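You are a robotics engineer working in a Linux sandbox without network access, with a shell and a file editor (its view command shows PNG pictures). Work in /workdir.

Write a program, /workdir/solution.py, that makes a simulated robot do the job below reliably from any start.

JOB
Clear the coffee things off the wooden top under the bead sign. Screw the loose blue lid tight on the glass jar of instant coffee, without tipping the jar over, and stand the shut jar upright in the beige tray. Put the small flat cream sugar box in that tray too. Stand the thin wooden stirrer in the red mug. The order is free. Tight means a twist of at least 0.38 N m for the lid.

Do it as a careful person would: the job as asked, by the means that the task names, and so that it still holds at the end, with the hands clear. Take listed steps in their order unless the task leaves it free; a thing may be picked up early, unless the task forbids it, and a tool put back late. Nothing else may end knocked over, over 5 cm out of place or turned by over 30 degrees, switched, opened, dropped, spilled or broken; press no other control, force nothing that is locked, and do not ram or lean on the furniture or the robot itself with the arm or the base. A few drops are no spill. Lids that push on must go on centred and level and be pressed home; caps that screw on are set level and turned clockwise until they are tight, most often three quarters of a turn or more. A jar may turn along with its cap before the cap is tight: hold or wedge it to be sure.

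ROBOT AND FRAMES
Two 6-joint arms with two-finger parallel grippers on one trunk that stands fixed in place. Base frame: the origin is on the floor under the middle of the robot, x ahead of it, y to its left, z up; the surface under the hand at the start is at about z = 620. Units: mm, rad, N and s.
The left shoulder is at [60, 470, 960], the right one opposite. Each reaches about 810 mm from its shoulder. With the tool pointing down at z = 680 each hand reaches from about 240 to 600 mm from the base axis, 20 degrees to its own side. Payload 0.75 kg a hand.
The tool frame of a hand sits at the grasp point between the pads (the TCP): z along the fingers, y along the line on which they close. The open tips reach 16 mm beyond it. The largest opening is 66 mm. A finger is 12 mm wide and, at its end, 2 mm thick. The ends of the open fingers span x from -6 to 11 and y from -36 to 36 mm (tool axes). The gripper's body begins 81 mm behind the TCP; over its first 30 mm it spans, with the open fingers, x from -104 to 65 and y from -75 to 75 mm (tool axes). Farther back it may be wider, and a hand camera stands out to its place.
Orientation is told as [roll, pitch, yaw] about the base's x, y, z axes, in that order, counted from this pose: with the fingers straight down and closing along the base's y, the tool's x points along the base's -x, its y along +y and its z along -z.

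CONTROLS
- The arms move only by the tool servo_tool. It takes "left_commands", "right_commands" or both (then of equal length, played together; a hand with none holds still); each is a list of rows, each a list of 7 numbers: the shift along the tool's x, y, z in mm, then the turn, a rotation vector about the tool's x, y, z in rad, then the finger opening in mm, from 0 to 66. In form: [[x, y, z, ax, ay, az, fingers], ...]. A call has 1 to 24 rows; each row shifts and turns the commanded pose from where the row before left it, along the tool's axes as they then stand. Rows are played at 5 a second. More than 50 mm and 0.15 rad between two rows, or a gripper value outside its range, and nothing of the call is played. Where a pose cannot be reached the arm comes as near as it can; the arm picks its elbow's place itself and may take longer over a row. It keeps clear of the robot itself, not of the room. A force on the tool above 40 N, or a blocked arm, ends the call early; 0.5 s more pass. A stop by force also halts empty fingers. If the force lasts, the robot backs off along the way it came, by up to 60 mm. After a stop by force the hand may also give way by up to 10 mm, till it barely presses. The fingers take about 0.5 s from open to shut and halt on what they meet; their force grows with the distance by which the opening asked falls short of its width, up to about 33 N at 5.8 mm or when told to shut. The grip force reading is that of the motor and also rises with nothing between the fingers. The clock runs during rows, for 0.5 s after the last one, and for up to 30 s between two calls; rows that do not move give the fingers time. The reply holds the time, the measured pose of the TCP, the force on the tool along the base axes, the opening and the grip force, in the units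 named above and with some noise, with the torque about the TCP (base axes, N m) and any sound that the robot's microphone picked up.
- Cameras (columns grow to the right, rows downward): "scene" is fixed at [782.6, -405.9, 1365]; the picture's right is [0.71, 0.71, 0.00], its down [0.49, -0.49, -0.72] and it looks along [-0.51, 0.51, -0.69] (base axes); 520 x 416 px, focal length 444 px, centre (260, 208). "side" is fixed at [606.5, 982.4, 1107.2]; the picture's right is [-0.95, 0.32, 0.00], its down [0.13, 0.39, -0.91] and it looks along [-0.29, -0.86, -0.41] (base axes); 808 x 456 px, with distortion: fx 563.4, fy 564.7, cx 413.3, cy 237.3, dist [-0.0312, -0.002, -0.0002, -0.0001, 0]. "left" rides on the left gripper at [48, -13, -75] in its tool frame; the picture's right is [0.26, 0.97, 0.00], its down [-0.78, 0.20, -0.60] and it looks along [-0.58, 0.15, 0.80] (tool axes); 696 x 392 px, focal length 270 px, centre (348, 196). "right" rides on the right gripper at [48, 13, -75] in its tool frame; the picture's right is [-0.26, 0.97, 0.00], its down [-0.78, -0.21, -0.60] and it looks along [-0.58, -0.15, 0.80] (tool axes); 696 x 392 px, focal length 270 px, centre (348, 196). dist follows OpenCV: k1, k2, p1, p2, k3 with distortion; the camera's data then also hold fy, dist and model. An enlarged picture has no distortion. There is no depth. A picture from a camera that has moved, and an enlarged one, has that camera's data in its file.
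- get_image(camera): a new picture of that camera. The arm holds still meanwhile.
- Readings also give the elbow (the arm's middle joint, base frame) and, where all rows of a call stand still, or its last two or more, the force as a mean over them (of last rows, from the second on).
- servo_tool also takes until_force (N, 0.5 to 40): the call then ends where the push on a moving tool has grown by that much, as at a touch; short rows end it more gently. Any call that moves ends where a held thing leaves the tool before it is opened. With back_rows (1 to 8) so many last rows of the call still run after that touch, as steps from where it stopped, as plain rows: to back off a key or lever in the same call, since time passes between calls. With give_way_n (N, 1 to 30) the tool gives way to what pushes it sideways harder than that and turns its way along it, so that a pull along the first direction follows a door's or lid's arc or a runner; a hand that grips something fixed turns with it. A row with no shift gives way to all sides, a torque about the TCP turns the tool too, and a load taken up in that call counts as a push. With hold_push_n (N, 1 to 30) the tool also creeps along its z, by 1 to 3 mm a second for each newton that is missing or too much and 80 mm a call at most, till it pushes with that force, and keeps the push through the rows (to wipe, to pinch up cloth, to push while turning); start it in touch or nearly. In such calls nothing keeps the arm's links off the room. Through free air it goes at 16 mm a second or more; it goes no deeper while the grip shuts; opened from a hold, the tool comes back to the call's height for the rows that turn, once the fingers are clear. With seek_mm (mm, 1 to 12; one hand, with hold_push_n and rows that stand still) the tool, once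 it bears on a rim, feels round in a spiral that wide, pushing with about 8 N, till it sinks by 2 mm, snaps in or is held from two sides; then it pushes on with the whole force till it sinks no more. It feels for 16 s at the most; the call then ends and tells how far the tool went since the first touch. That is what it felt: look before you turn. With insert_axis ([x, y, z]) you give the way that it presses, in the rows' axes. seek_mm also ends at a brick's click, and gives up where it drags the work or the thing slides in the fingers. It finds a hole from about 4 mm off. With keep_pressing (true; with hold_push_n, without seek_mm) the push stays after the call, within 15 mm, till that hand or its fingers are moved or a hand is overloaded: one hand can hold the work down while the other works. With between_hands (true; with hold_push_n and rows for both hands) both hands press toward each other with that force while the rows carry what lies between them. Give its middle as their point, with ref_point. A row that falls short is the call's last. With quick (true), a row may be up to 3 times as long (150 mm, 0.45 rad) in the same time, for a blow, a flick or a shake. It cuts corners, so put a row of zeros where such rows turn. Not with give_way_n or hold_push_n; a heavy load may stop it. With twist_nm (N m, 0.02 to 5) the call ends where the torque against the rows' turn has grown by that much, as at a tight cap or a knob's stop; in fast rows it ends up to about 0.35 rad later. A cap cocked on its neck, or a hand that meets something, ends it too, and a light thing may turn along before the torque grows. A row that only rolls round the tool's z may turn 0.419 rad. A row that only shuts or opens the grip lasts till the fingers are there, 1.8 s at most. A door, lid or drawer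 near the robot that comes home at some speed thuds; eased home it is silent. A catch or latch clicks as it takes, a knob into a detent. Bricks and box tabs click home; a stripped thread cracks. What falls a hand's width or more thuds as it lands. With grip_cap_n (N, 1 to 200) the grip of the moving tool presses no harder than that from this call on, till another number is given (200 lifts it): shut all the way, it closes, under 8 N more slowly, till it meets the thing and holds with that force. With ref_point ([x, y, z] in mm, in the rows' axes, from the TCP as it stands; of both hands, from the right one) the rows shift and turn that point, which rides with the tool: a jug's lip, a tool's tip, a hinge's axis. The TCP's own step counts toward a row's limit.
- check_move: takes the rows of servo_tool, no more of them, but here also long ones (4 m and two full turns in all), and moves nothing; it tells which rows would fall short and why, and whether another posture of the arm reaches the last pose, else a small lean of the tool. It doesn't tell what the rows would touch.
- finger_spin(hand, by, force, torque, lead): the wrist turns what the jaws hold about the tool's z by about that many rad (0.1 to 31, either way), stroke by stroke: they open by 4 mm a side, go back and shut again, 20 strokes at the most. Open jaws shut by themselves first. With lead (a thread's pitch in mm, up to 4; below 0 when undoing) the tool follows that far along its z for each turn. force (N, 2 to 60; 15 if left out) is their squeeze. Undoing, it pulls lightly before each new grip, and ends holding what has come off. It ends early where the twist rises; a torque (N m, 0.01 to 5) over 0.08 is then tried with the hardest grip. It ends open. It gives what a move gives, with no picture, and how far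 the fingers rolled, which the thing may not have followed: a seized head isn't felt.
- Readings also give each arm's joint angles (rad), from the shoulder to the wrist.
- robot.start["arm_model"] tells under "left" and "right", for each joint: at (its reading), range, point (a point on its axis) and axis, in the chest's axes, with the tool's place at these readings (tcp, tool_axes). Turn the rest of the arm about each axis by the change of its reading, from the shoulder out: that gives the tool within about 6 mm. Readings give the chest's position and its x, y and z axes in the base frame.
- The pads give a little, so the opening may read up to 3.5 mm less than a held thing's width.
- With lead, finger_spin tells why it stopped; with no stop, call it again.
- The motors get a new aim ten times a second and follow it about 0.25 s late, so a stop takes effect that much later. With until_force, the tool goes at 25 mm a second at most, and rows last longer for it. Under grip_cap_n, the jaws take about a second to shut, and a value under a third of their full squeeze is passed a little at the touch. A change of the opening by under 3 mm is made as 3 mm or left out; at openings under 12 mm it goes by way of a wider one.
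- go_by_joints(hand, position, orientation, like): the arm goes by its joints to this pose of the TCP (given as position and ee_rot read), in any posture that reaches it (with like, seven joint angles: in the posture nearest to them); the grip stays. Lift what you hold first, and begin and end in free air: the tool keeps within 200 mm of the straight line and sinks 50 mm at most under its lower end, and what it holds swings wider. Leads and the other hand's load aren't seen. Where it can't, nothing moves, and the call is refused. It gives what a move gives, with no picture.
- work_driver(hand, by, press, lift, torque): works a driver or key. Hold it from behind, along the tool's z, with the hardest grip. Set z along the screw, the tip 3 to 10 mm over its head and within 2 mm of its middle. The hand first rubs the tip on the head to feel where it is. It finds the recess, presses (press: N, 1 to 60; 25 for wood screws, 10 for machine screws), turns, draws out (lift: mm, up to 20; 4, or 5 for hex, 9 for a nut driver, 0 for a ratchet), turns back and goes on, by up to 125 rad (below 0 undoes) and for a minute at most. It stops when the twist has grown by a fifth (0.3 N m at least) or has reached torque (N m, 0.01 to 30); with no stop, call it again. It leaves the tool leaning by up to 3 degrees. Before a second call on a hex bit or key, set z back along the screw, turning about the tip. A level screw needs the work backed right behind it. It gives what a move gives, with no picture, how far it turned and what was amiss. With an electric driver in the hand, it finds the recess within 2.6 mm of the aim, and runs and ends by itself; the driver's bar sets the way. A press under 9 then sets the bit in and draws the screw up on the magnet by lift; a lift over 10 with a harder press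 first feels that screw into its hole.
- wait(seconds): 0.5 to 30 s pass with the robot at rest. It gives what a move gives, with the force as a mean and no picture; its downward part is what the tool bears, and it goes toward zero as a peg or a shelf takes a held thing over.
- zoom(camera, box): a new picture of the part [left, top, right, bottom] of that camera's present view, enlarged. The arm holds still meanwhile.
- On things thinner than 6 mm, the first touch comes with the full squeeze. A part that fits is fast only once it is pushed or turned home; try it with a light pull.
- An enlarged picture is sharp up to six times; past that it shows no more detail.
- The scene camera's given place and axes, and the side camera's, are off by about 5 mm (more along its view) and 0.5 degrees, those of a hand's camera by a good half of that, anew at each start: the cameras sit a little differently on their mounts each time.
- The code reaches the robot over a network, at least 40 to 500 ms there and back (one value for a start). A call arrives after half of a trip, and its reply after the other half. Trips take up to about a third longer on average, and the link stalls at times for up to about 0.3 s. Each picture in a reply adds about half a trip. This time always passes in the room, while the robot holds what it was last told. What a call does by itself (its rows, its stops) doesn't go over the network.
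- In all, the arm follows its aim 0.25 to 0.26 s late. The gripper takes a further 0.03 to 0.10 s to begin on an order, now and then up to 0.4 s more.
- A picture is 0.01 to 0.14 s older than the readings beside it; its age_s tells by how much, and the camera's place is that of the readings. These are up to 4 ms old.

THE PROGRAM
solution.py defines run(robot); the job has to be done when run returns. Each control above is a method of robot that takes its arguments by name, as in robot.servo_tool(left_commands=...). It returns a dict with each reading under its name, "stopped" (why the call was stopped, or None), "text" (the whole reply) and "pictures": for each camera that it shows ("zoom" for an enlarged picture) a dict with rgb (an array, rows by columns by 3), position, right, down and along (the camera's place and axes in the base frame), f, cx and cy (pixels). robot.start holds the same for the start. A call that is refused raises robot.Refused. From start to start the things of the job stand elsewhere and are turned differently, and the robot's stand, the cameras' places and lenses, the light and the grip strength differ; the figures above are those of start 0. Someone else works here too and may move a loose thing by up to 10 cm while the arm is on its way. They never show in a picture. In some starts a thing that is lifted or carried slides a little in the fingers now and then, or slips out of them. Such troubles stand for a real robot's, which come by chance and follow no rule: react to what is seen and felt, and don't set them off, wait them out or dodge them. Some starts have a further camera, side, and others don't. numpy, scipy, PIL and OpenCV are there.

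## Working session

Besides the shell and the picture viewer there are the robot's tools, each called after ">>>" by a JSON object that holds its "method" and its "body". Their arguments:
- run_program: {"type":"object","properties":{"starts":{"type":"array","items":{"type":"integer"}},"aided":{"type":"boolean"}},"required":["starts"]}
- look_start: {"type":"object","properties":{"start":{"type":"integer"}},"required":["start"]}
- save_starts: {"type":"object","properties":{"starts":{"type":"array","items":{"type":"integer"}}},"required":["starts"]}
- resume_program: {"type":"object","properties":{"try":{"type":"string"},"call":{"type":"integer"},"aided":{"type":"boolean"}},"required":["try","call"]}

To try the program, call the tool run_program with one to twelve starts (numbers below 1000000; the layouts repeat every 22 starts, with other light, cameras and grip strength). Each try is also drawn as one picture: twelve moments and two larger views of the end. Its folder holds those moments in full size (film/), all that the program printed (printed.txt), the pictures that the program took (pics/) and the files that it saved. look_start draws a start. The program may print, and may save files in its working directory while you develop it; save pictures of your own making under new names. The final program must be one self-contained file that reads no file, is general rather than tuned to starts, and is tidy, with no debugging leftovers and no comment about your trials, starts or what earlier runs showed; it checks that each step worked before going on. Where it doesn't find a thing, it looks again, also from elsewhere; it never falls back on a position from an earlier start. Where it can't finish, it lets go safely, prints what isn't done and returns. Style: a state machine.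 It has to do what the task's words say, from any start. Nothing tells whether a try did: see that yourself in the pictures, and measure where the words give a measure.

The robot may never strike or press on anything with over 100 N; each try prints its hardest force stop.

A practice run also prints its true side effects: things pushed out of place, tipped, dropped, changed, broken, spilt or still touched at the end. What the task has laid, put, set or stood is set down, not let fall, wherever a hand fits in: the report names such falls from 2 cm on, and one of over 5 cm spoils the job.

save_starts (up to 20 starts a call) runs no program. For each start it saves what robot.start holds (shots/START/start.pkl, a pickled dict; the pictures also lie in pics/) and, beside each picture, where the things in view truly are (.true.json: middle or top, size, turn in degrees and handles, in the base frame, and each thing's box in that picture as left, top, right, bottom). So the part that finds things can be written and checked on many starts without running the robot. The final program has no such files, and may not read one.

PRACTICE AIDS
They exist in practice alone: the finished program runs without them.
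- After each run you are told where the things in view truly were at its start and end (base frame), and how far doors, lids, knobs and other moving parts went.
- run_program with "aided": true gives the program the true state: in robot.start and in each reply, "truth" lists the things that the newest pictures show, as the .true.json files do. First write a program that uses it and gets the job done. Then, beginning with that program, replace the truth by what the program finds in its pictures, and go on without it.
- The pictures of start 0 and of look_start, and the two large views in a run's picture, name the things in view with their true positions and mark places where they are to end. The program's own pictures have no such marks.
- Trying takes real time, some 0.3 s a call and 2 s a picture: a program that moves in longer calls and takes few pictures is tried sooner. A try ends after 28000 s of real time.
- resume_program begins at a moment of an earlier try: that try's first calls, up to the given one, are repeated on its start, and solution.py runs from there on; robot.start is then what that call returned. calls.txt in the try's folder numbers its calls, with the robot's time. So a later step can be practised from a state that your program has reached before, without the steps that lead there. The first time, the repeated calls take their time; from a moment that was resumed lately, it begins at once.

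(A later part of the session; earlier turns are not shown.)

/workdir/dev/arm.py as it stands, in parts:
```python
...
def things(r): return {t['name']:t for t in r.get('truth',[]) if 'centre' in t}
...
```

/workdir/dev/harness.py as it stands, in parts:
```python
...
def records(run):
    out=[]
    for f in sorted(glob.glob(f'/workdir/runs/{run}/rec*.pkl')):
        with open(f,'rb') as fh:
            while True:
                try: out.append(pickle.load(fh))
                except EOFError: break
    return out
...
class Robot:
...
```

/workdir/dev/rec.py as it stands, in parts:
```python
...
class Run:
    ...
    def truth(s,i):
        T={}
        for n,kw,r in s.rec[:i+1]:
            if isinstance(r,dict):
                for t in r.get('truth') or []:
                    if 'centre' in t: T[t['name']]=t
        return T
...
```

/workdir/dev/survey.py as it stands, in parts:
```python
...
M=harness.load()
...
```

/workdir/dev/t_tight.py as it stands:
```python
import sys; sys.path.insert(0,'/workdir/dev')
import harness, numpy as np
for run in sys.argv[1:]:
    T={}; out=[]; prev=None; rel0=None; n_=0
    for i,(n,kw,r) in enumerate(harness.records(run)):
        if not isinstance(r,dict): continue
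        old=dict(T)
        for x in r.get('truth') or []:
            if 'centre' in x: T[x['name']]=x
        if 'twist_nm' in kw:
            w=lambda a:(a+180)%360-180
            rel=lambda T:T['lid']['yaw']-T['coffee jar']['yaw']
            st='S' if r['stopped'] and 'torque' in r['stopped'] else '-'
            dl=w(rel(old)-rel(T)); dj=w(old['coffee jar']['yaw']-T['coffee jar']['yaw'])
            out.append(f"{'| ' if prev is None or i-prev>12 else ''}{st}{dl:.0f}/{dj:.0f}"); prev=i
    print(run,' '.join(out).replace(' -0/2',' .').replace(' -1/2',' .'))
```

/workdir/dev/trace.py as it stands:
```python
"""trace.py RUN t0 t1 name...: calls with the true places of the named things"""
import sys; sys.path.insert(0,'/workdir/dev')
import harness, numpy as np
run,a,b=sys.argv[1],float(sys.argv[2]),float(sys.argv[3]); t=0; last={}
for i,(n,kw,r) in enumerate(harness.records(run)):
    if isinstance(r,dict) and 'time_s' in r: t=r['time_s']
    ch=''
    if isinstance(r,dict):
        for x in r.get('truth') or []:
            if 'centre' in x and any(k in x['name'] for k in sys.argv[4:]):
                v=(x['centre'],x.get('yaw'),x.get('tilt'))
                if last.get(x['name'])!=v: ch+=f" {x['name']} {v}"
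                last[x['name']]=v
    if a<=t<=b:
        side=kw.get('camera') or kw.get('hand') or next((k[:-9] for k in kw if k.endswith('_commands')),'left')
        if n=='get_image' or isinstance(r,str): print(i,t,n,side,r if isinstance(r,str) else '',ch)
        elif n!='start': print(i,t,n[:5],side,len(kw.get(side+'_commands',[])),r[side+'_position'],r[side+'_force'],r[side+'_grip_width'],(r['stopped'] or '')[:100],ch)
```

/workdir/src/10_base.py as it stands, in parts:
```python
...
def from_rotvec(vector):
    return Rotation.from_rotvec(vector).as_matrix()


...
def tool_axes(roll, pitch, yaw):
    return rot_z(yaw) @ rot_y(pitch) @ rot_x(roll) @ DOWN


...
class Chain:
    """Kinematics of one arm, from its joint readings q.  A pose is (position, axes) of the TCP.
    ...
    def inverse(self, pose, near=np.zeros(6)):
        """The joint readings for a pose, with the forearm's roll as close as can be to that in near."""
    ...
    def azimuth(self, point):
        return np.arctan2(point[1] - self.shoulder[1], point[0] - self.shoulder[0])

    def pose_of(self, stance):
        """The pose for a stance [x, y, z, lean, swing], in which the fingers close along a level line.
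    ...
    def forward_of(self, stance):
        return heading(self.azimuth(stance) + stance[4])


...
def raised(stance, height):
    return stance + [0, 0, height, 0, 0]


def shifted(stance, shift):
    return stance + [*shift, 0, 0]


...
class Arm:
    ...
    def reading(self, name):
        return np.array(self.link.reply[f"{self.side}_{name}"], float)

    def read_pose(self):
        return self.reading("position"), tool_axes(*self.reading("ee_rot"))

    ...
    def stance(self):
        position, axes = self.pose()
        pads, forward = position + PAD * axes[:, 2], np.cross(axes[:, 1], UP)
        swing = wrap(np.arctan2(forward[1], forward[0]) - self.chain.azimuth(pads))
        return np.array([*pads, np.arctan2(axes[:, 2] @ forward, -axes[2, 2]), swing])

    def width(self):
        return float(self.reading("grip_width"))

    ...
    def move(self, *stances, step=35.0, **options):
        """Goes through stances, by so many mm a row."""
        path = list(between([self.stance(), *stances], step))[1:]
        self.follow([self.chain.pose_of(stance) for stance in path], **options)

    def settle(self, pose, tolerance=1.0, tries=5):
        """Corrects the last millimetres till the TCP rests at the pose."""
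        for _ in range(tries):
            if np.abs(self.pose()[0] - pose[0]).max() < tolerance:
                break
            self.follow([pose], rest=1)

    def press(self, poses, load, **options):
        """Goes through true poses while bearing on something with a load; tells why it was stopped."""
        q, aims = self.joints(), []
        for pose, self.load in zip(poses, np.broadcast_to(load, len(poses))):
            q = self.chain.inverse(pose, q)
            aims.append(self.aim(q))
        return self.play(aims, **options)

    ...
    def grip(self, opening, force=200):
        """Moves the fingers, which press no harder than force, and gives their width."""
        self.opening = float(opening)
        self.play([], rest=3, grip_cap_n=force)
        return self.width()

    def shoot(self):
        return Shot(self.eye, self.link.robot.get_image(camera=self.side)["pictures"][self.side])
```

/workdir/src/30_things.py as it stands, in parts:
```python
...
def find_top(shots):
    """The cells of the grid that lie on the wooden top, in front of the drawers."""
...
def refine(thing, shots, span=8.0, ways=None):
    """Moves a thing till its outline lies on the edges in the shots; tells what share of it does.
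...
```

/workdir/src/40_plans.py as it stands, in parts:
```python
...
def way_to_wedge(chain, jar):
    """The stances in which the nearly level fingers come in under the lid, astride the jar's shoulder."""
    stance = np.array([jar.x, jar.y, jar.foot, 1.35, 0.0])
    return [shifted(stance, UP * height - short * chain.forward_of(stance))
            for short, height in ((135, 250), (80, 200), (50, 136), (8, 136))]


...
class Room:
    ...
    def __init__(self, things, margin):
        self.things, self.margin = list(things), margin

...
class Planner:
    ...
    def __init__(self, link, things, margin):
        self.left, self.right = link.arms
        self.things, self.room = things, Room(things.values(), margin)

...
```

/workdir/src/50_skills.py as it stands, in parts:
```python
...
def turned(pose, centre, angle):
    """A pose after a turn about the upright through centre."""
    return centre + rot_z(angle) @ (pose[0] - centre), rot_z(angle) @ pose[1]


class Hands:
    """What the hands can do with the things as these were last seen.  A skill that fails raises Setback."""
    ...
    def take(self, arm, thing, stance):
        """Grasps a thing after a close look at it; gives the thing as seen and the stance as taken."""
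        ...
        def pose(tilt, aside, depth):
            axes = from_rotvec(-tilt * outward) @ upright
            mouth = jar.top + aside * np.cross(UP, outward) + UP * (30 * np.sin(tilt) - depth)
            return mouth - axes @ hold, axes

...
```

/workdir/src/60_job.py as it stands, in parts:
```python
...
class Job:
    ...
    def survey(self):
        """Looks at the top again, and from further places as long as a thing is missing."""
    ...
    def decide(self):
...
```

View /workdir/dev/t.png

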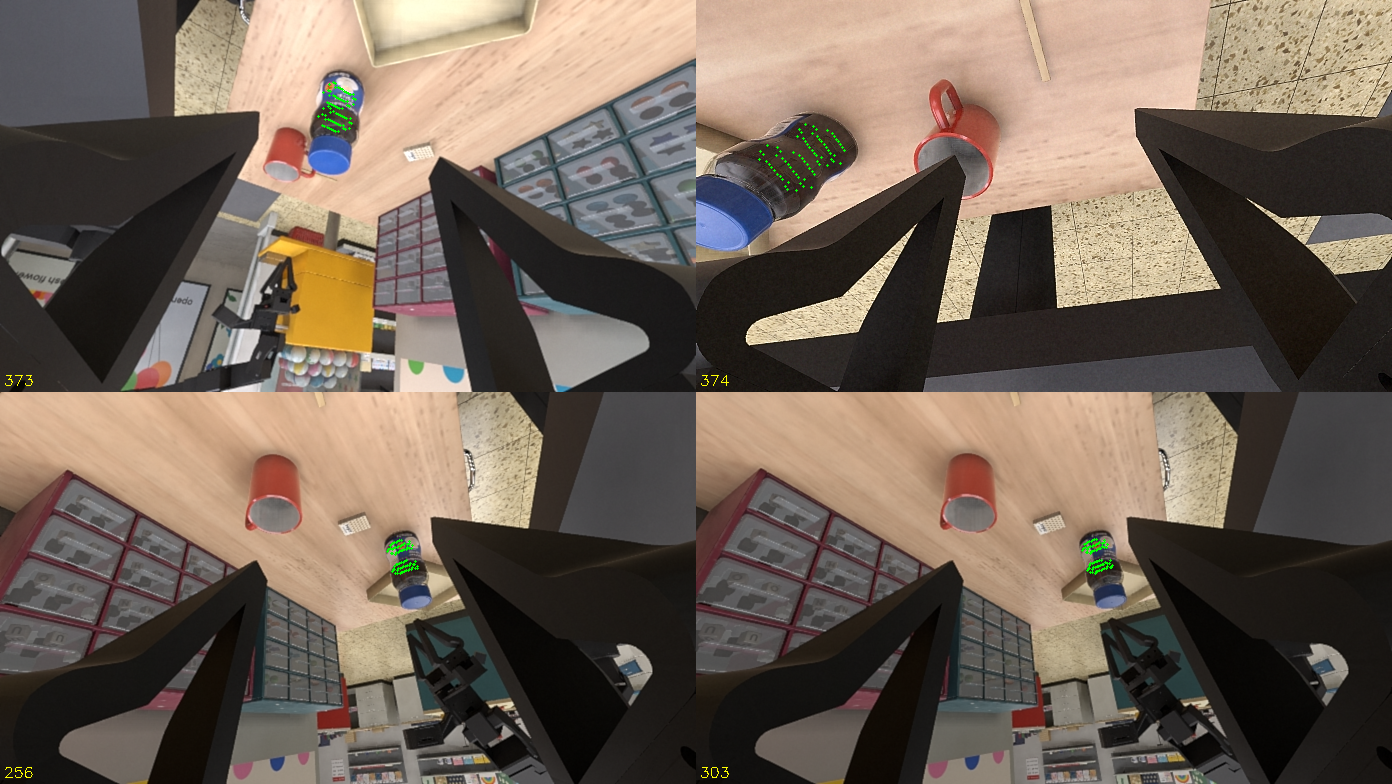

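```bash
cd /workdir/dev && sed -n 99,116p ../runs/044_start0/log.txt | grep 'jar' | cut -c1-120; sed -n 62,79p ../runs/044_start9/log.txt | grep jar | cut -c1-120; python trace.py 044_start11 20 120 jar | cut -c1-230 | tail -42
```

```text
   jar 620 score 0.37 quality 1.00 [729. 496. 620.]
   lid on jar quality 0.20 [727.2 512.  752.4]
   jar 620 score 0.36 quality 1.00 [729. 484. 620.]
   lid on jar quality 0.10 [725.4 503.6 756. ]
   watch tray []   watch mug [0. 0.]   watch jar [0.42]Setback: the jar has been moved.
   jar 620 score 0.41 quality 1.00 [ 729. -272.  620.]
   lid on jar quality 0.11 [ 710.3 -257.8  773.5]
   jar 620 score 0.34 quality 1.00 [729. 118. 620.]
   lid on jar quality 0.22 [748.6 128.7 782.7]
   watch mug [0. 0.]   watch tray [0.]   watch jar [0.27]Setback: the jar has been moved.
44 67.1 get_image left  
45 68.6 servo left 3 [345.1, -46.1, 779.9] [0.8, 0.5, 5.0] 65.9  
46 69.7 servo left 2 [344.2, -45.0, 776.9] [7.3, -14.5, -5.3] 65.9  
47 70.8 servo left 2 [344.9, -44.7, 777.2] [7.3, -13.0, -5.9] 65.9  
48 71.9 servo left 2 [344.2, -45.3, 778.3] [0.7, -0.1, -8.2] 65.9  
49 73.0 servo left 2 [345.2, -46.7, 779.5] [3.5, -5.7, -7.2] 65.9  
50 74.0 servo left 2 [346.3, -43.1, 778.5] [10.2, -18.8, -8.8] 65.9  
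51 75.8 servo left 5 [355.1, -64.7, 781.5] [-10.1, 18.9, 2.6] 65.9  
52 77.3 servo left 3 [355.4, -65.1, 781.0] [-3.0, 4.4, 5.2] 59.2   coffee jar ([355.0, -72.0, 702.0], 116.0, 0)
53 78.5 servo left 3 [354.3, -62.5, 782.3] [5.9, -9.9, -19.7] 59.2   coffee jar ([353.0, -68.0, 703.0], 116.0, 1)
54 79.6 servo left 9 [352.9, -56.1, 781.4] [-10.5, 18.9, -0.9] 59.2 stopped in row 2 (left hand): the force on the tool passed its limit at 40 N (the readings are from   coffee jar ([352.0, -62.0, 702.0], 117.0, 1)
55 80.9 servo left 3 [352.4, -57.3, 781.1] [-10.2, 19.3, -0.6] 59.2   coffee jar ([352.0, -63.0, 702.0], 116.0, 1)
56 82.4 servo left 4 [351.7, -59.4, 787.2] [11.3, -18.9, -23.0] 59.2   coffee jar ([351.0, -65.0, 708.0], 116.0, 1)
57 83.3 servo left 1 [356.6, -68.1, 796.1] [6.5, -10.6, -18.3] 59.2   coffee jar ([357.0, -76.0, 717.0], 116.0, 1)
58 84.2 servo left 1 [358.0, -70.8, 797.7] [0.1, 0.0, -3.1] 59.2   coffee jar ([359.0, -80.0, 719.0], 116.0, 2)
59 85.2 servo left 2 [357.2, -69.7, 797.0] [-1.2, 0.6, -3.8] 59.2   coffee jar ([358.0, -78.0, 718.0], 116.0, 2)
60 86.3 servo left 2 [357.6, -69.5, 796.8] [-3.1, 6.9, -2.0] 59.2   coffee jar ([359.0, -78.0, 718.0], 116.0, 2)
61 88.4 servo left 7 [356.8, -66.2, 783.0] [1.0, -2.4, 1.9] 59.2   coffee jar ([357.0, -74.0, 704.0], 116.0, 1)
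62 89.5 go_by right 0 [327.6, -336.4, 965.9] [2.6, -0.1, 5.0] 65.9   coffee jar ([357.0, -74.0, 703.0], 116.0, 1)
63 91.0 servo left 3 [356.9, -66.1, 782.3] [-1.9, 1.9, 1.5] 65.9   coffee jar ([358.0, -75.0, 701.0], 116.0, 0)
64 92.4 servo left 4 [352.2, -56.4, 835.5] [10.1, -19.4, -6.4] 65.9  
65 93.5 servo left 2 [349.5, -55.0, 899.2] [2.2, -1.4, -8.4] 65.9  
66 95.1 go_by left 0 [419.8, 228.0, 954.0] [13.2, -7.4, -1.2] 65.9  
67 96.7 go_by left 0 [302.6, 402.8, 966.0] [12.5, -1.1, -0.6] 65.9  
68 99.0 go_by left 0 [336.8, 299.5, 976.8] [-10.9, 6.0, -3.4] 65.9  
69 100.1 servo left 2 [336.1, 299.5, 978.3] [-11.2, 5.7, -4.8] 65.9  
70 102.4 go_by right 0 [338.3, -223.0, 974.1] [-11.7, -8.7, -4.3] 65.9  
71 103.5 servo right 2 [339.5, -221.2, 977.8] [-10.4, -7.7, -4.9] 65.9  
72 103.5 get_image left  
73 103.5 get_image right  
74 106.1 servo left 6 [299.7, 208.8, 999.6] [-9.5, 9.1, -3.1] 65.9  
75 108.0 servo right 6 [297.8, -130.4, 999.2] [-9.7, -11.5, -5.8] 65.9  
76 108.0 get_image left  
77 108.0 get_image right  
78 110.7 servo left 7 [449.2, 242.1, 958.4] [-16.0, 8.0, -3.6] 65.9  
79 112.7 servo right 7 [449.4, -161.3, 959.0] [-18.6, -13.4, -4.5] 65.9  
80 112.7 get_image left  
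81 112.7 get_image right  
82 115.4 servo left 7 [398.2, 209.6, 910.9] [2.7, -0.7, 4.5] 65.9  
83 117.5 servo right 7 [400.3, -130.2, 904.8] [2.5, 0.9, 6.3] 65.9  
84 117.5 get_image left  
85 117.5 get_image right  
```

```bash
cd /workdir/dev && cat > t_force.py <<'EOF'
from survey import *
import glob
rows=[]
for p in sorted(glob.glob('/workdir/runs/'+sys.argv[1])):
    run=os.path.basename(p); rec=harness.records(run); prev=None
    for i,(n,kw,r) in enumerate(rec):
        if n=='servo_tool' and isinstance(r,dict):
            side=next(k[:-9] for k in kw if k.endswith('_commands')); ch=M.Chain(side)
            pos=np.array(r[side+'_position']); ax=M.tool_axes(*r[side+'_ee_rot']); st=np.linalg.norm(pos-199.7*ax[:,2]-ch.shoulder)
            f=np.linalg.norm(r[side+'_force']); rows.append((st,f,pos[2]))
            if r['stopped'] and 'torque' not in r['stopped']: print(run,i,r['time_s'],side,'stretch %.0f'%st,pos,r[side+'_grip_width'],r['stopped'][11:60])
rows=np.array(rows)
for a in range(300,580,20):
    m=(rows[:,0]>=a)&(rows[:,0]<a+20)&(rows[:,2]>850)
    if m.sum()>3: print(a,m.sum(),np.percentile(rows[m,1],[50,95,100]).round(0))
EOF
python t_force.py '044_*'
```

```text
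044_start10 54 82.1 left stretch 550 [440.7 -11.8 781.8] 59.3 row 2 (left hand): the force on the tool passed i
044_start10 105 152.1 left stretch 522 [443.2  -9.5 778.5] 59.3 row 2 (left hand): the force on the tool passed i
044_start11 54 79.6 left stretch 538 [352.9 -56.1 781.4] 59.2 row 2 (left hand): the force on the tool passed i
044_start11 102 143.0 left stretch 542 [354.9 -58.8 781.6] 59.2 row 2 (left hand): the force on the tool passed i
044_start11 153 210.1 left stretch 550 [357.6 -66.1 780.3] 59.2 row 2 (left hand): the force on the tool passed i
044_start11 157 215.1 left stretch 554 [361.5 -77.6 792.3] 59.2 row 1 (left hand): the force on the tool passed i
044_start11 199 271.0 left stretch 528 [361.7 -71.5 779. ] 59.2 row 2 (left hand): the force on the tool passed i
044_start11 201 274.3 left stretch 531 [359.8 -72.5 781.2] 59.2 row 4 (left hand): the force on the tool passed i
044_start3 94 148.3 left stretch 476 [305.8  66.4 808.7] 0.0 row 3 (left hand): the held thing left the tool; 
044_start3 388 682.9 right stretch 456 [336.3  76.3 731.2] 66.0 row 11 (right hand): the force on the tool passed
044_start6 416 516.6 right stretch 520 [ 491.7 -224.6  791.3] 0.0 row 7 (right hand): the held thing left the tool;
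044_start7 325 440.4 left stretch 481 [382.8 104.2 806.5] 0.0 row 11 (left hand): the held thing left the tool;
044_start7 477 714.9 right stretch 480 [338.7 103.3 727.3] 66.0 row 13 (right hand): the force on the tool passed
044_start8 353 564.4 right stretch 458 [371.6  63.  733.2] 66.1 row 11 (right hand): the force on the tool passed
044_start8 528 880.4 right stretch 468 [371.7  63.9 707.1] 66.0 row 3 (left hand): the held thing left the tool; 
044_start9 508 863.3 right stretch 477 [357.5  91.1 732.1] 66.0 row 12 (right hand): the force on the tool passed
044_start9 674 1195.6 right stretch 487 [364.6 107.  753.2] 66.0 row 12 (right hand): the force on the tool passed
044_start9 826 1430.6 left stretch 475 [311.4  27.1 766.5] 21.5 row 6 (left hand): the held thing left the tool; 
300 62 [13. 16. 17.]
320 78 [14. 16. 17.]
340 51 [13. 15. 17.]
360 8 [10. 17. 17.]
380 51 [16. 17. 23.]
400 7 [13. 19. 19.]
420 101 [13. 17. 17.]
440 108 [15. 17. 18.]
460 114 [ 9. 17. 19.]
480 137 [17. 20. 20.]
500 223 [ 9. 21. 22.]
520 4 [9. 9. 9.]
540 244 [21. 25. 27.]
560 38 [25. 28. 28.]
```

```bash
cd /workdir/dev && cat > t_cmd.py <<'EOF'
"""t_cmd.py RUN i0 i1 side: commanded vs read joints per call"""
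from survey import *
def trail(run,side):
    ch=M.Chain(side); cmd=None
    for i,(n,kw,r) in enumerate(harness.records(run)):
        if not isinstance(r,dict) or side+'_position' not in r or n in('get_image','zoom'): continue
        read=(np.array(r[side+'_position']),M.tool_axes(*r[side+'_ee_rot'])); q=np.delete(r[side+'_joint angles'],2)
        mine=False
        if cmd is None: cmd=read
        if n=='go_by_joints' and kw['hand']==side: cmd=(np.array(kw['position']),M.tool_axes(*kw['orientation'])); mine=True
        for row in kw.get(side+'_commands',[]):
            cmd=(cmd[0]+cmd[1]@row[:3],cmd[1]@M.from_rotvec(row[3:6])); mine=True
        qc=ch.inverse(cmd,q)
        if mine: yield i,n,kw,r,cmd,read,qc,q
        if r.get('stopped'): cmd=read
if __name__=='__main__':
    run,a,b,side=sys.argv[1],int(sys.argv[2]),int(sys.argv[3]),sys.argv[4]
    for i,n,kw,r,cmd,read,qc,q in trail(run,side):
        if a<=i<=b: print(i,r['time_s'],len(kw.get(side+'_commands',[])),'cmd',cmd[0].round(0),'at',read[0].round(0),'q',(q[1:3]*1e3).round(0),'err',((q-qc)*1e3).round(0),r[side+'_force'],'STOP' if r['stopped'] else '')
EOF
python t_cmd.py 044_start11 45 61 left; echo; python t_cmd.py 044_start9 45 58 left
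```

```text
45 68.6 3 cmd [345. -48. 784.] at [345. -46. 780.] q [ 833. 1260.] err [ -1.  11. -12.  -1.  17.  -3.] [0.8, 0.5, 5.0] 
46 69.7 2 cmd [348. -52. 803.] at [344. -45. 777.] q [ 834. 1271.] err [-1. 46. -4.  5. 10. -5.] [7.3, -14.5, -5.3] 
47 70.8 2 cmd [349. -53. 805.] at [345. -45. 777.] q [ 834. 1271.] err [-1. 49. -4.  2.  8. -6.] [7.3, -13.0, -5.9] 
48 71.9 2 cmd [349. -56. 811.] at [344. -45. 778.] q [ 833. 1267.] err [-1. 51.  8. -2.  1. -6.] [0.7, -0.1, -8.2] 
49 73.0 2 cmd [351. -58. 813.] at [345. -47. 780.] q [ 833. 1267.] err [-1. 53.  8.  4.  8. -6.] [3.5, -5.7, -7.2] 
50 74.0 2 cmd [352. -50. 809.] at [346. -43. 778.] q [ 827. 1276.] err [ 2. 50.  1.  1. -4.  1.] [10.2, -18.8, -8.8] 
51 75.8 5 cmd [357. -70. 789.] at [355. -65. 782.] q [ 901. 1122.] err [-1.  6. 15. -4. -4. -1.] [-10.1, 18.9, 2.6] 
52 77.3 3 cmd [357. -70. 789.] at [355. -65. 781.] q [ 904. 1119.] err [-1.  9. 12. -2. -2. -1.] [-3.0, 4.4, 5.2] 
53 78.5 3 cmd [362. -78. 843.] at [354. -62. 782.] q [ 902. 1108.] err [-2. 93.  8. -2.  6. -0.] [5.9, -9.9, -19.7] 
54 79.6 9 cmd [376.  93. 828.] at [353. -56. 781.] q [ 883. 1152.] err [ 187.  442. -691.   -5.  350.   10.] [-10.5, 18.9, -0.9] STOP
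55 80.9 3 cmd [353. -56. 781.] at [352. -57. 781.] q [ 887. 1145.] err [  1.   7. -10.   2.   8.  -2.] [-10.2, 19.3, -0.6] 
56 82.4 4 cmd [359. -70. 842.] at [352. -59. 787.] q [ 885. 1124.] err [ 2. 93. -3.  1. -2. -4.] [11.3, -18.9, -23.0] 
57 83.3 1 cmd [363. -79. 843.] at [357. -68. 796.] q [ 885. 1101.] err [ 0. 76. -1. -0. 11.  1.] [6.5, -10.6, -18.3] 
58 84.2 1 cmd [359. -72. 805.] at [358. -71. 798.] q [ 883. 1100.] err [  0.  16. -11.   2.  10.  -8.] [0.1, 0.0, -3.1] 
59 85.2 2 cmd [358. -69. 802.] at [357. -70. 797.] q [ 885. 1101.] err [  0.  17. -13.   3.   4. -10.] [-1.2, 0.6, -3.8] 
60 86.3 2 cmd [358. -69. 802.] at [358. -70. 797.] q [ 885. 1101.] err [  1.  16. -16.  -4.  14.   2.] [-3.1, 6.9, -2.0] 
61 88.4 7 cmd [357. -63. 780.] at [357. -66. 783.] q [ 904. 1108.] err [  3.   5. -21.   1.  12.  -7.] [1.0, -2.4, 1.9] 

45 74.4 3 cmd [445. 108. 782.] at [445. 110. 780.] q [ 707. 1489.] err [-3.  5.  1.  1.  1.  0.] [5.4, -4.0, 5.0] 
46 76.2 5 cmd [464.  89. 787.] at [461.  95. 779.] q [ 773. 1360.] err [-3.  6. 19. -5. -9.  4.] [-14.5, 15.3, 3.0] 
47 77.9 3 cmd [464.  89. 787.] at [461.  95. 779.] q [ 773. 1358.] err [-3.  6. 17. -5. -7.  4.] [-13.9, 14.8, 2.7] 
48 79.3 3 cmd [470.  83. 831.] at [460.  95. 789.] q [ 756. 1353.] err [-2. 67. 19. -1. -3. -3.] [0.0, -0.4, -14.5] 
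49 81.0 4 cmd [388.  84. 823.] at [383.  92. 792.] q [ 607. 1630.] err [-3. 66. -8.  2. 13. -2.] [13.2, -17.7, -12.9] 
52 83.0 1 cmd [388.  84. 815.] at [383.  92. 791.] q [ 604. 1639.] err [-3. 49. -5.  4. 13. -4.] [11.8, -13.2, -8.2] 
53 85.0 6 cmd [381.  92. 779.] at [382.  93. 779.] q [ 625. 1649.] err [-2.  1. -4.  2.  8.  3.] [3.2, -4.0, 11.1] 
56 87.7 3 cmd [381.  92. 779.] at [381.  94. 777.] q [ 628. 1656.] err [-2.  4.  3.  2. -3. -6.] [1.9, -3.0, 5.0] 
57 89.3 4 cmd [376.  99. 838.] at [373. 102. 819.] q [ 517. 1688.] err [ -3.  44.  -3.   8.  -2. -12.] [11.4, -14.8, -7.1] 
58 90.5 2 cmd [379.  96. 912.] at [376. 102. 887.] q [ 403. 1616.] err [-2. 41. 14.  2. -1. -6.] [-2.3, 2.0, -8.8] 
```

```bash
cd /workdir/dev && python t_tight.py $(cd ../runs; ls -d 044_* 043_start*); for s in 0 3 7 8 9 1 5 6 10 15; do echo "== $s"; grep -A7 'right sees' ../runs/044_start$s/log.txt | grep 'right sees\|close\|astride\|down\|wedged\|twist' | sed 's/  */ /g; s/stopped in row//' | awk '/right sees/{n=0; printf "\n"} {n++; if(n<=6) printf "%s;", substr($0,1,75)}'; echo; done | cut -c1-420
```

```text
043_start2 | S5/1
043_start3 
043_start4 | S13/0
044_start0 | -7/17 S10/1 --1/8 .5 .5 .5 .5 .5 .3 -0/0 -0/0 --1/0 -1/0 -0/0
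044_start1 | S10/1 S5/0
044_start10 | S8/0 -6/0 S1/0 S2/0
044_start11 
044_start15 | S5/0 S1/0
044_start3 | S6/16 --1/8 .5 .5 .5 .5 .6 .6 --1/26 .6 --1/27 .6 .4 .5 | S0/9 --1/7 .6 .7 --1/27 .6 .5 .5 .5 .6 .7 .6 .6 .7 | S2/0 S1/0
044_start5 | S12/0 S1/3
044_start6 | S13/1 S1/0
044_start7 | S8/9 --1/9 .5 .6 --1/27 .7 .5 .7 .5 --1/27 .6 -0/-7 | S0/1 -1/6 --1/27 .5 .7 --1/26 .4 .4 .5 .5 .5 .6 .6 .5 | S0/1 -5/1 S2/3 S0/1
044_start8 | S14/0 -0/7 .7 .5 .5 .5 .6 .5 --1/26 .6 .6 .6 .6 .5 | --1/26 .5 .4 .6 .5 --1/26 .5 .6 .5 .6 .3 .4 --1/27 -0/0 | S5/4 S0/1
044_start9 | S10/10 --1/6 --1/27 .5 .5 .4 .5 .5 .6 .5 .0 -1/0 -0/6 . | S0/17 -0/8 .6 .6 .4 .4 .4 .5 .6 .6 .6 .7 .5 S1/15
== 0

 right sees [ 0. -2.2 -3. ]; close [-0.4 -0.1 -0.6 -0. 0. ] [-1.6 -4.5 -2.8]; astride [ 0.4 -1. 0.9 -0. 0. ] [-10. -21.8 11.7]; down [ 3.1 1.8 1.6 0. -0. ] [-13.1 -28.9 19. ]; wedged [2.9 2.3 7.3] [ 2.4 1.4 15.4] None; twist 0.449 [0.11 0.39 0.62] [ 0.2 -0.2 15.6] ;
== 3

 right sees [ 1.7 -2.7 -2.6]; close [ 0.2 0.6 0.2 -0. -0. ] [ -6. -12.4 9.4]; astride [ 1.9 -1.3 1.1 -0. -0. ] [-10.3 -19.9 12.6]; down [ 3.6 0.3 1.1 0. -0. ] [ -9.3 -23.9 17.6]; wedged [3.5 1.4 6.6] [-1.8 -7.3 21.2] None; twist 0.423 [-0.53 0.23 -0.15] [-0.8 -1.3 2.3]  24 (left hand): the torque;
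 right sees [ 1.2 -3.1 -2.8]; close [-0. 0.3 -0. 0. -0. ] [ -5. -11.3 10.3]; astride [ 1.9 -2.7 0.7 0. -0. ] [ -9.5 -22.3 13.8]; down [ 3.9 -1.1 0.8 0. -0. ] [-12.7 -25.2 18.9]; wedged [4.4 0.2 6.5] [ -6.5 -15.1 26. ] None; twist 0.200 [-0.48 0.1 -0.19] [-1. -2.9 0.9]  13 (left hand): the torque g;
 right sees [ 0.3 -1.7 -3.1]; close [ 0.4 -0.1 -0.6 -0. 0. ] [ -8.2 -13.3 10.4]; astride [ 0.5 -1.5 -0.5 -0. 0. ] [-11.9 -21.5 14. ]; down [ 2. -0.1 -0.4 0. -0. ] [-10. -22.4 16.1]; wedged [2.2 0.9 5. ] [-10.2 -19.2 26.1] None; twist 0.042 [-0.19 0.23 0.01] [-0.3 -0.6 0.8]  6 (left hand): the torque g;
== 7

 right sees [-0.2 -2.7 -3.1]; close [ 0.1 -0.3 0.4 -0. -0. ] [ -5.3 -11.6 8.2]; astride [ 0.7 -3. -0.2 -0. 0. ] [-11.4 -22.3 13.2]; down [ 3.6 0. 0.2 0. -0. ] [-12.6 -26.5 19.7]; wedged [4. 1.7 6. ] [-2.2 -6.8 19.9] None; twist 0.339 [-0.35 0.06 0. ] [-2.4 -4.2 2. ]  19 (left hand): the torque g;
 right sees [-0.6 -1.9 -2.9]; close [-0.4 -0.7 -2. -0. 0. ] [ 5.5 10.9 -11.6]; astride [ 0.4 -1. -1.2 -0. -0. ] [-10. -23.3 15.1]; down [ 2. 0.6 -0.9 0. -0. ] [-12.8 -23.4 17.9]; wedged [2.2 1.8 5. ] [-0.7 -6.4 18.7] None; twist 0.045 [-0.16 0.25 0.01] [-3.3 -4.7 2.3]  5 (left hand): the torque g;
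 right sees [-1.1 -2.2 -3.1]; close [-1. -0.5 -0.5 0. 0. ] [ 4.4 9.8 -8. ]; astride [-0.3 -1.3 -1.4 -0. -0. ] [-11.9 -23.3 14.1]; down [ 1.3 0.3 -1.2 0. -0. ] [-11.1 -22.4 16.3]; wedged [1.6 1.5 4.6] [ -5.6 -12.1 21.7] None; twist 0.036 [0.03 0.32 0.03] [-3.8 -5.6 3.1]  5 (left hand): the torque gr;
== 8

 right sees [ 2.1 -2.2 -3.2]; close [ 0.2 0.4 -0.4 0. -0. ] [ 5. 7. -12.1]; astride [ 3.3 -2.3 0.2 0. -0. ] [ -6.8 -12.8 9.9]; down [ 5. -0.9 -0.4 0. -0. ] [ -8.9 -19.8 17.4]; wedged [5.5 0.2 5.6] [ -6. -13.4 23.2] None; twist 0.264 [-0.35 0.13 -0.13] [-3.1 -4.1 2.2]  17 (left hand): the torque;
 right sees [ 0.4 -2.3 -3.4]; close [ 0.7 -1.1 -2.6 -0. 0. ] [ 5.5 7. -12.5]; astride [ 2.2 -3.2 -1.1 -0. -0. ] [-11.5 -22.5 14.6]; down [ 4.4 -1.6 -1.1 0. -0. ] [-12.5 -24.9 17.3]; wedged [ 5. -0.7 5. ] [-10.5 -20.1 26.4] None; twist 0.472 [ 0.1 -0.47 0.2 ] [0.2 1.3 4. ] ;
 right sees [-0.6 -2.3 -3.7]; close [0.8 0.6 1.3 0. 0. ] [ 6.9 10.1 -9.3]; astride [ 1.3 -1.2 -0.4 0. -0. ] [ -7.6 -14.7 11.4]; down [ 3.1 -0.1 -0.9 0. -0. ] [-12.4 -20.1 15.7]; wedged [2.9 0.5 4.9] [ -4.9 -12.3 22.2] None; twist 0.172 [-0.55 -0.03 -0.33] [-2.5 -4.5 1.6]  12 (left hand): the torqu;
== 9

 right sees [-0.7 -5. -3.4]; close [ 0.5 -0.1 0. 0. 0. ] [ 1.6 0.4 -4.5]; astride [ 1.3 -1.3 -0.1 0. -0. ] [-11.3 -23. 14.2]; down [ 2.8 0.1 0. 0. -0. ] [ -9.4 -23.2 17. ]; wedged [2.9 1.3 5.4] [-2.3 -7.3 19.9] None; twist 0.409 [-0.12 0.02 -0.16] [-0.2 -2.3 -0.5]  23 (left hand): the torqu;
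 right sees [-0.2 -4.3 -3.6]; close [0.1 0.3 0.3 0. 0. ] [ 5.9 11. -10.2]; astride [ 1.2 -2.9 -0.5 -0. -0. ] [-11.5 -26.6 13.9]; down [ 2.7 -0.5 -0.6 0. -0. ] [-11.3 -25. 18.3]; wedged [3. 0.5 5. ] [ -4.1 -11.6 21.5] None; twist 0.368 [-0.32 0.11 -0.42] [-0.5 -0.5 0.6]  21 (left hand): the torque;
== 1

 right sees [ 0.9 -2.2 -2.8]; close [-0.1 -0.6 0.2 0. -0. ] [ -6.3 -10.8 8.7]; astride [ 0.9 0.4 0.6 -0. -0. ] [ -7.6 -11.7 8. ]; down [1.6 1. 0.5 0. 0. ] [ -9.2 -15.5 14.7]; wedged [2.4 1.9 5.7] [ -9.4 -15.2 24.3] None; twist 0.183 [-0.11 0.18 -0.09] [-2.4 -3.9 1. ]  13 (left hand): the torque;
== 5

 right sees [-0.6 -5.1 -4.9]; close [-1.9 0.4 -0.8 -0. 0. ] [ 4.6 8.4 -11.2]; astride [-0. -1.5 0.9 -0. -0. ] [ -8.4 -12.1 9.1]; down [ 2.8 0.2 -0.9 0. -0. ] [ -9.9 -20.8 15.7]; wedged [3.2 1.2 4.5] [-5.6 -9.7 20.4] None; twist 0.217 [-0.4 -0.05 -0.02] [-1.7 -4.8 2.6]  14 (left hand): the torque;
== 6

 right sees [ 2.4 -4. -3.2]; close [-0.2 0.3 -0.6 -0. 0. ] [-2.2 -7.2 -2.5]; astride [ 3.1 -3.1 -0.8 -0. -0. ] [-10.5 -23.1 13.2]; down [ 5.4 -1.6 -0.6 0. -0. ] [-11. -23. 16.3]; wedged [5.2 0. 5. ] [ -6.3 -15.5 23.5] None; twist 0.273 [-0.13 0.19 -0.17] [ 0. -1.7 1.2]  17 (left hand): the torque ;
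== 10

 right sees [-0.2 -3. -1.9]; close [-0.4 0.3 -0.3 0. 0. ] [ -5.5 -11.9 8.8]; astride [ 0.9 -1.5 0.7 0. -0. ] [ -7.4 -14.5 9.8]; down [ 2.7 -0. 0.6 0. -0. ] [-13.2 -20.4 18.4]; wedged [3.5 1.8 6.7] [ -8.1 -16.3 25.1] None; twist 0.154 [-0.04 -0.01 -0.12] [-1.8 -4.1 2.5]  12 (left hand): the torqu;
== 15

 right sees [-1.2 -2.8 -3.4]; close [ 0.5 -0.5 -0.4 0. -0. ] [ 6.5 8.2 -10.5]; astride [ 0.8 -0.6 -0.8 0. 0. ] [-10.1 -18.1 11.6]; down [ 1.3 -0.3 -0.9 0. 0. ] [ -8. -16.5 13.7]; wedged [1.4 0.9 4.5] [-11.5 -20.7 27.2] None; twist 0.083 [-0.41 0.18 -0.01] [-2.4 -3.4 2.9]  8 (left hand): the torque ;
```

```bash
cd /workdir/dev
sed -n '226,232p' ../runs/044_start7/calls.txt | cut -c1-120; python trace.py 044_start7 266 325 jar lid | cut -c1-250
```

```text
226 268.1 s get_image
227 272.6 s go_by_joints
228 274.4 s go_by_joints
229 276.1 s go_by_joints
230 277.9 s go_by_joints
231 279.3 s go_by_joints
232 280.8 s go_by_joints
223 266.0 servo left 7 [403.6, 205.5, 910.3] [1.9, 0.3, 3.7] 66.0  
224 268.0 servo right 7 [402.0, -128.5, 903.8] [3.1, 1.9, 5.7] 66.0  
225 268.0 get_image left  
226 268.0 get_image right  
227 272.6 go_by left 0 [375.8, 321.2, 957.3] [14.9, -3.0, 0.6] 66.0  
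228 274.4 go_by left 0 [303.6, 401.7, 966.0] [11.7, 0.1, 2.5] 66.0  
229 276.1 go_by right 0 [391.9, -237.2, 945.2] [13.6, 7.0, 0.9] 66.0  
230 277.9 go_by right 0 [330.2, -337.6, 957.5] [11.2, 3.5, 1.4] 66.0  
231 279.3 go_by right 0 [398.8, -255.5, 901.1] [-7.4, -6.2, 2.3] 66.0  
232 280.8 go_by right 0 [395.3, -126.7, 875.1] [-7.4, -6.7, 4.6] 66.0  
233 282.3 go_by right 0 [286.0, -6.8, 868.0] [-3.4, -6.1, 7.2] 66.0  
234 284.1 go_by left 0 [368.1, 286.8, 946.9] [-11.4, 5.8, -3.2] 66.0  
235 285.9 go_by left 0 [351.7, 105.3, 884.9] [-9.6, 13.3, -1.1] 66.0  
236 285.9 get_image left  
237 285.9 get_image right  
238 287.1 servo left 2 [353.2, 100.8, 870.0] [3.7, -2.3, 5.6] 66.0  
239 287.1 get_image left  
240 288.6 servo left 4 [352.9, 99.4, 818.5] [4.0, -2.8, 5.9] 66.0  
241 288.6 get_image left  
242 289.9 servo left 3 [353.1, 99.6, 787.3] [3.3, -2.7, 5.6] 66.0  
243 291.4 servo left 5 [374.6, 106.0, 787.2] [-12.4, 12.9, 2.9] 66.0   coffee jar ([377.0, 111.0, 702.0], -73.0, 0) lid ([378.0, 111.0, 774.0], 102.0, 0)
244 292.6 servo left 3 [375.2, 106.3, 787.1] [-11.4, 12.3, 3.2] 63.5   coffee jar ([378.0, 111.0, 702.0], -73.0, 0) lid ([378.0, 110.0, 774.0], 101.0, 0)
245 295.4 servo right 11 [324.2, 71.8, 759.2] [-3.8, -9.6, 8.5] 66.0   coffee jar ([378.0, 110.0, 702.0], -73.0, 0)
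246 295.4 get_image right  
247 296.7 servo right 3 [332.4, 89.3, 760.1] [-5.3, -11.6, 8.2] 66.0  
248 298.4 servo right 5 [343.5, 106.0, 759.3] [-11.4, -22.3, 13.2] 66.0   coffee jar ([380.0, 112.0, 702.0], -74.0, 1) lid ([381.0, 112.0, 774.0], 101.0, 1)
249 299.7 servo right 4 [346.3, 109.1, 759.7] [-12.6, -26.5, 19.7] 66.0   coffee jar ([382.0, 114.0, 702.0], -74.0, 2) lid ([385.0, 115.0, 775.0], 101.0, 2)
250 300.9 servo left 3 [382.9, 111.9, 787.6] [-2.7, 2.2, 19.0] 63.5   coffee jar ([383.0, 115.0, 703.0], -74.0, 2) lid ([386.0, 116.0, 775.0], 100.0, 2)
251 302.3 servo right 4 [347.0, 110.7, 759.6] [-2.2, -6.8, 19.9] 66.0   coffee jar ([383.0, 115.0, 702.0], -74.0, 2) lid ([385.0, 116.0, 775.0], 100.0, 2)
252 308.4 servo left 24 [384.5, 115.1, 787.8] [3.8, -2.8, 3.1] 63.5 stopped in row 19 (left hand): the torque grew by the amount asked; the commanded pose is now the me  coffee jar ([384.0, 119.0, 703.0], -83.0, 2) lid ([387.0, 118.0, 775.0], 83.0, 2
253 309.6 servo left 3 [383.5, 115.2, 787.4] [9.0, -9.8, 16.9] 63.5   coffee jar ([384.0, 119.0, 702.0], -83.0, 2) lid ([386.0, 119.0, 775.0], 83.0, 2)
254 311.0 servo right 4 [344.0, 108.5, 753.3] [1.4, 2.3, 10.2] 66.0   coffee jar ([382.0, 119.0, 702.0], -82.0, 1) lid ([384.0, 119.0, 774.0], 83.0, 1)
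255 313.9 servo left 8 [381.9, 117.8, 787.0] [-8.2, 9.5, 17.1] 63.5   coffee jar ([384.0, 122.0, 702.0], -91.0, 1) lid ([385.0, 121.0, 774.0], 75.0, 1)
256 314.8 servo left 1 [381.6, 117.8, 787.2] [-6.9, 9.4, -2.1] 63.5  
257 316.0 servo left 3 [381.6, 118.0, 787.1] [4.5, -4.5, 1.2] 66.0   coffee jar ([383.0, 122.0, 702.0], -91.0, 0) lid ([383.0, 122.0, 774.0], 74.0, 0)
258 317.4 servo left 4 [382.0, 110.9, 789.8] [-5.5, 13.6, 1.5] 66.0   coffee jar ([379.0, 118.0, 703.0], -80.0, 4) lid ([378.0, 113.0, 775.0], 86.0, 4)
259 318.8 servo left 3 [382.0, 110.6, 789.9] [-7.6, 16.8, 1.0] 65.0   coffee jar ([379.0, 118.0, 703.0], -79.0, 4) lid ([378.0, 112.0, 775.0], 87.0, 4)
260 319.9 servo left 3 [382.1, 110.6, 789.7] [-0.3, 2.5, 11.4] 65.0  
261 321.3 servo right 4 [335.8, 98.3, 724.0] [-2.9, -6.0, 5.2] 66.0   lid ([379.0, 113.0, 775.0], 87.0, 4)
```

```bash
cd /workdir/dev && cat > exp.py <<'EOF'
"""Set-up for experiments resumed from a recorded run: calibrated job, truth at hand, log in log.txt."""
import sys; sys.path.insert(0,'/workdir/dev')
import survey, harness, numpy as np, cv2, contextlib, traceback
M=survey.M
def setup(robot,run):
    link,shots,T=survey.load(run); rob=harness.Robot(robot); rob.truth={**T,**rob.truth}
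    J=M.Job.__new__(M.Job); J.__init__(harness.Robot(None,run))
    link.robot,link.reply=rob,rob.start
    J.link=link; J.hands=M.Hands(link); J.top=M.find_top(shots)
    for a in link.arms: a.command=a.read_pose()
    return J,rob
def main(robot,run,fn):
    cv2.setNumThreads(1)
    with open('log.txt','w',buffering=1) as f, contextlib.redirect_stdout(f):
        try: fn(*setup(robot,run))
        except Exception: traceback.print_exc(file=f)
    print(open('log.txt').read().splitlines()[-1][:200])
EOF
cat > e_wedge.py <<'EOF'
from exp import *
def fn(J,rob,variants):
    H=J.hands; L,R=J.link.arms
    def tr():
        j,l=rob.truth['coffee jar'],rob.truth['lid']; return np.array(l['centre']),j['tilt'],(l['yaw']-j['yaw'])%360,j['yaw']
    J.survey(); J.decide(); jar=J.things['jar']
    for n,(h,s,load,lpress) in enumerate(variants):
        print('VARIANT',h,s,load,lpress)
        J.things['jar']=jar
        swing=R.chain.azimuth(jar.base)-L.chain.azimuth(jar.base)-0.75
        pick=np.array([jar.x,jar.y,jar.foot+jar.grip.height,0.0,swing])
        gate,near,_,_=M.way_to_wedge(R.chain,jar); R.go(gate)
        jar,pick=H.take(L,jar,pick)
        st=np.array([jar.x,jar.y,jar.foot+h,1.35,0.0]); fw=R.chain.forward_of(st); side=np.cross(M.UP,fw)
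        c0=tr()[0]
        def say(w):
            c,t,rel,jy=tr(); d=R.stance()[:3]-st[:3]; f=R.reading('force')
            print(f'  {w:8s} hand f{d@fw:5.1f} s{d@side:5.1f} z{d[2]+h+620:6.1f} F f{f@fw:4.0f} z{f[2]:3.0f} | lid f{(c-c0)@fw:4.1f} s{(c-c0)@side:4.1f} tilt {t} rel {rel} jar {jy} w {R.width()} Lz {L.stance()[2]:.1f}')
        entry=M.shifted(st,-50*fw); R.move(near,entry,step=15,rest=1)
        seen=M.refine(jar,[R.shoot()],6,np.eye(6)[:3])[1]; off=(seen.base-jar.base)@side; print('  sees',round(off,1))
        st=M.shifted(st,off*side)
        close=M.shifted(st,-30*fw); R.move(close,step=7); R.settle(R.chain.pose_of(close),tolerance=0.7); say('close')
        astride=M.shifted(st,-s*fw); R.move(astride,step=5,free=False); say('astride')
        start=L.pose(); L.press([start]*3,np.array([1,2,3])/3*lpress); say('L press')
        w=R.chain.pose_of(astride); R.press([w]*4,np.array([1,2,3,4])/4*load,rest=1); say('R press')
        if n<3:
            p=rob.zoom(camera='right',box=[200,60,500,300])['pictures']['zoom']; cv2.imwrite(f'w{n}.png',p['rgb'][...,::-1])
        rel0=tr()[2]
        stop=L.press([M.turned(start,jar.base,-0.02*r) for r in range(1,25)],lpress,twist_nm=M.TIGHT); say('twist'); print('  ',(stop or 'no stop')[:60])
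        start=L.pose(); L.press([start]*2,(6,12)); R.press([R.pose()]*2,(5,10))
        for k in range(8):
            back=rel0-tr()[2]
            if back<1: break
            L.press([M.turned(start,jar.base,0.06*k+0.03*r) for r in (1,2)],12)
        say('back')
        L.press([L.pose()],0); R.load=0.0
        R.move(M.raised(R.stance(),1),M.shifted(M.raised(R.stance(),2),-40*fw),step=6,free=False); say('out')
        R.move(near,gate,step=20)
        L.grip(M.OPEN); s0=L.stance(); L.move(M.raised(s0,45),step=12,free=False); L.move(M.raised(s0,105)); say('free')
        c=tr()[0]; jar=jar.at(jar.base+(c-c0))
EOF
cat > ../solution.py <<'EOF'
import sys; sys.path.insert(0,'/workdir/dev')
import exp, e_wedge
def run(robot):
    exp.main(robot,'044_start7',lambda J,rob:e_wedge.fn(J,rob,[(138,8,12,18),(139,2,12,18),(141,0,12,18),(141,-4,14,18)]))
EOF
sed -n '208,214p' ../runs/044_start7/calls.txt; python trace.py 044_start7 240 256 | cut -c1-100
```

```text
208 249.5 s go_by_joints
209 251.8 s go_by_joints
210 252.7 s servo_tool
211 254.9 s go_by_joints
212 255.9 s servo_tool
213 255.9 s get_image
214 256.1 s get_image
202 242.5 servo left 16 [377.9, 107.8, 785.3] [-11.6, 10.8, 26.2] 64.5  
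203 243.4 servo left 2 [378.3, 107.7, 785.3] [-5.0, 4.1, 10.2] 64.5  
204 244.6 servo left 3 [378.3, 108.2, 781.7] [-4.5, 3.8, 5.6] 66.0  
205 246.0 servo left 4 [378.2, 107.9, 825.3] [-0.7, 0.6, -8.0] 66.0  
206 246.9 servo left 2 [377.5, 108.3, 890.4] [0.0, 0.8, -8.0] 66.0  
207 248.2 go_by left 0 [381.1, 288.9, 944.3] [14.7, -6.1, 0.7] 66.0  
208 249.5 go_by left 0 [304.4, 402.1, 966.3] [11.8, -0.1, 3.4] 66.0  
209 251.8 go_by left 0 [341.3, 296.9, 976.6] [-12.1, 7.3, -4.3] 66.0  
210 252.7 servo left 2 [343.3, 293.7, 979.7] [-12.6, 7.0, -4.4] 66.0  
211 254.9 go_by right 0 [344.1, -223.3, 971.3] [-10.5, -9.0, -3.9] 66.0  
212 255.9 servo right 2 [346.3, -221.1, 977.1] [4.7, 2.4, -4.4] 66.0  
213 255.9 get_image left  
214 255.9 get_image right  
```

>>> {"method": "resume_program", "body": {"try": "044_start7", "call": 208, "aided": true}}

```text
start 7: the program ran to its end; ended at 458 s after 163 calls; force stops 0; side effects: none; picture: runs/045_start7/film.png
truly, at the start (base frame, mm): coffee jar middle [359.0, 121.0, 701.0], turned -57.0 degrees; wooden stirrer middle [363.0, -198.0, 622.0], turned -90.0 degrees; staff mug0 top [487.0, -182.0, 626.0], turned 106.0 degrees; finished work tray top [455.0, 340.0, 622.0], turned 85.0 degrees; sugar box middle [559.0, 120.0, 626.0], turned 110.0 degrees; finished work tray middle [455.0, 340.0, 640.0], turned 85.0 degrees; lid middle [360.0, 10.0, 633.0], turned -90.0 degrees; mug middle [482.0, -164.0, 668.0], turned 106.0 degrees
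truly, at the end (base frame, mm): coffee jar middle [377.0, 108.0, 701.0], turned -75.0 degrees; wooden stirrer middle [363.0, -198.0, 622.0], turned -90.0 degrees; staff mug0 top [487.0, -182.0, 626.0], turned 106.0 degrees; finished work tray top [455.0, 340.0, 622.0], turned 85.0 degrees; sugar box middle [457.0, 273.0, 630.0], turned 104.0 degrees; lid middle [377.0, 108.0, 774.0], turned 103.0 degrees; mug middle [482.0, -164.0, 668.0], turned 106.0 degrees; finished work tray middle [455.0, 340.0, 640.0], turned 85.0 degrees; top plan chest drawer middle [559.0, 130.0, 532.0], slid to 0.0 (shut 0.0, open 613.0)
truly, parts that move: top plan chest drawer slides from 0 (shut) to 613 (open) mm: 0 at the start, 0 to 0 on the way, 0 at the end; capsule machine crank turns from 0 (shut) to 1110 (open) degrees: 0 at the start, 0 to 0 on the way, 0 at the end; second plan chest drawer slides from 0 (shut) to 613 (open) mm: -0 at the start, -0 to -0 on the way, -0 at the end; third plan chest drawer slides from 0 (shut) to 613 (open) mm: 0 at the start, 0 to 0 on the way, 0 at the end; top right small parts cabinet drawer slides from 0 (shut) to 125 (open) mm: 0 at the start, 0 to 0 on the way, 0 at the end; top third small parts cabinet drawer slides from 0 (shut) to 125 (open) mm: 0 at the start, 0 to 0 on the way, 0 at the end
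  free     hand f-135.5 s  0.0 z 876.1 F f  10 z -9 | lid f 0.0 s 0.0 tilt 0 rel 178.0 jar -75.0 w 66.0 Lz 884.5
```

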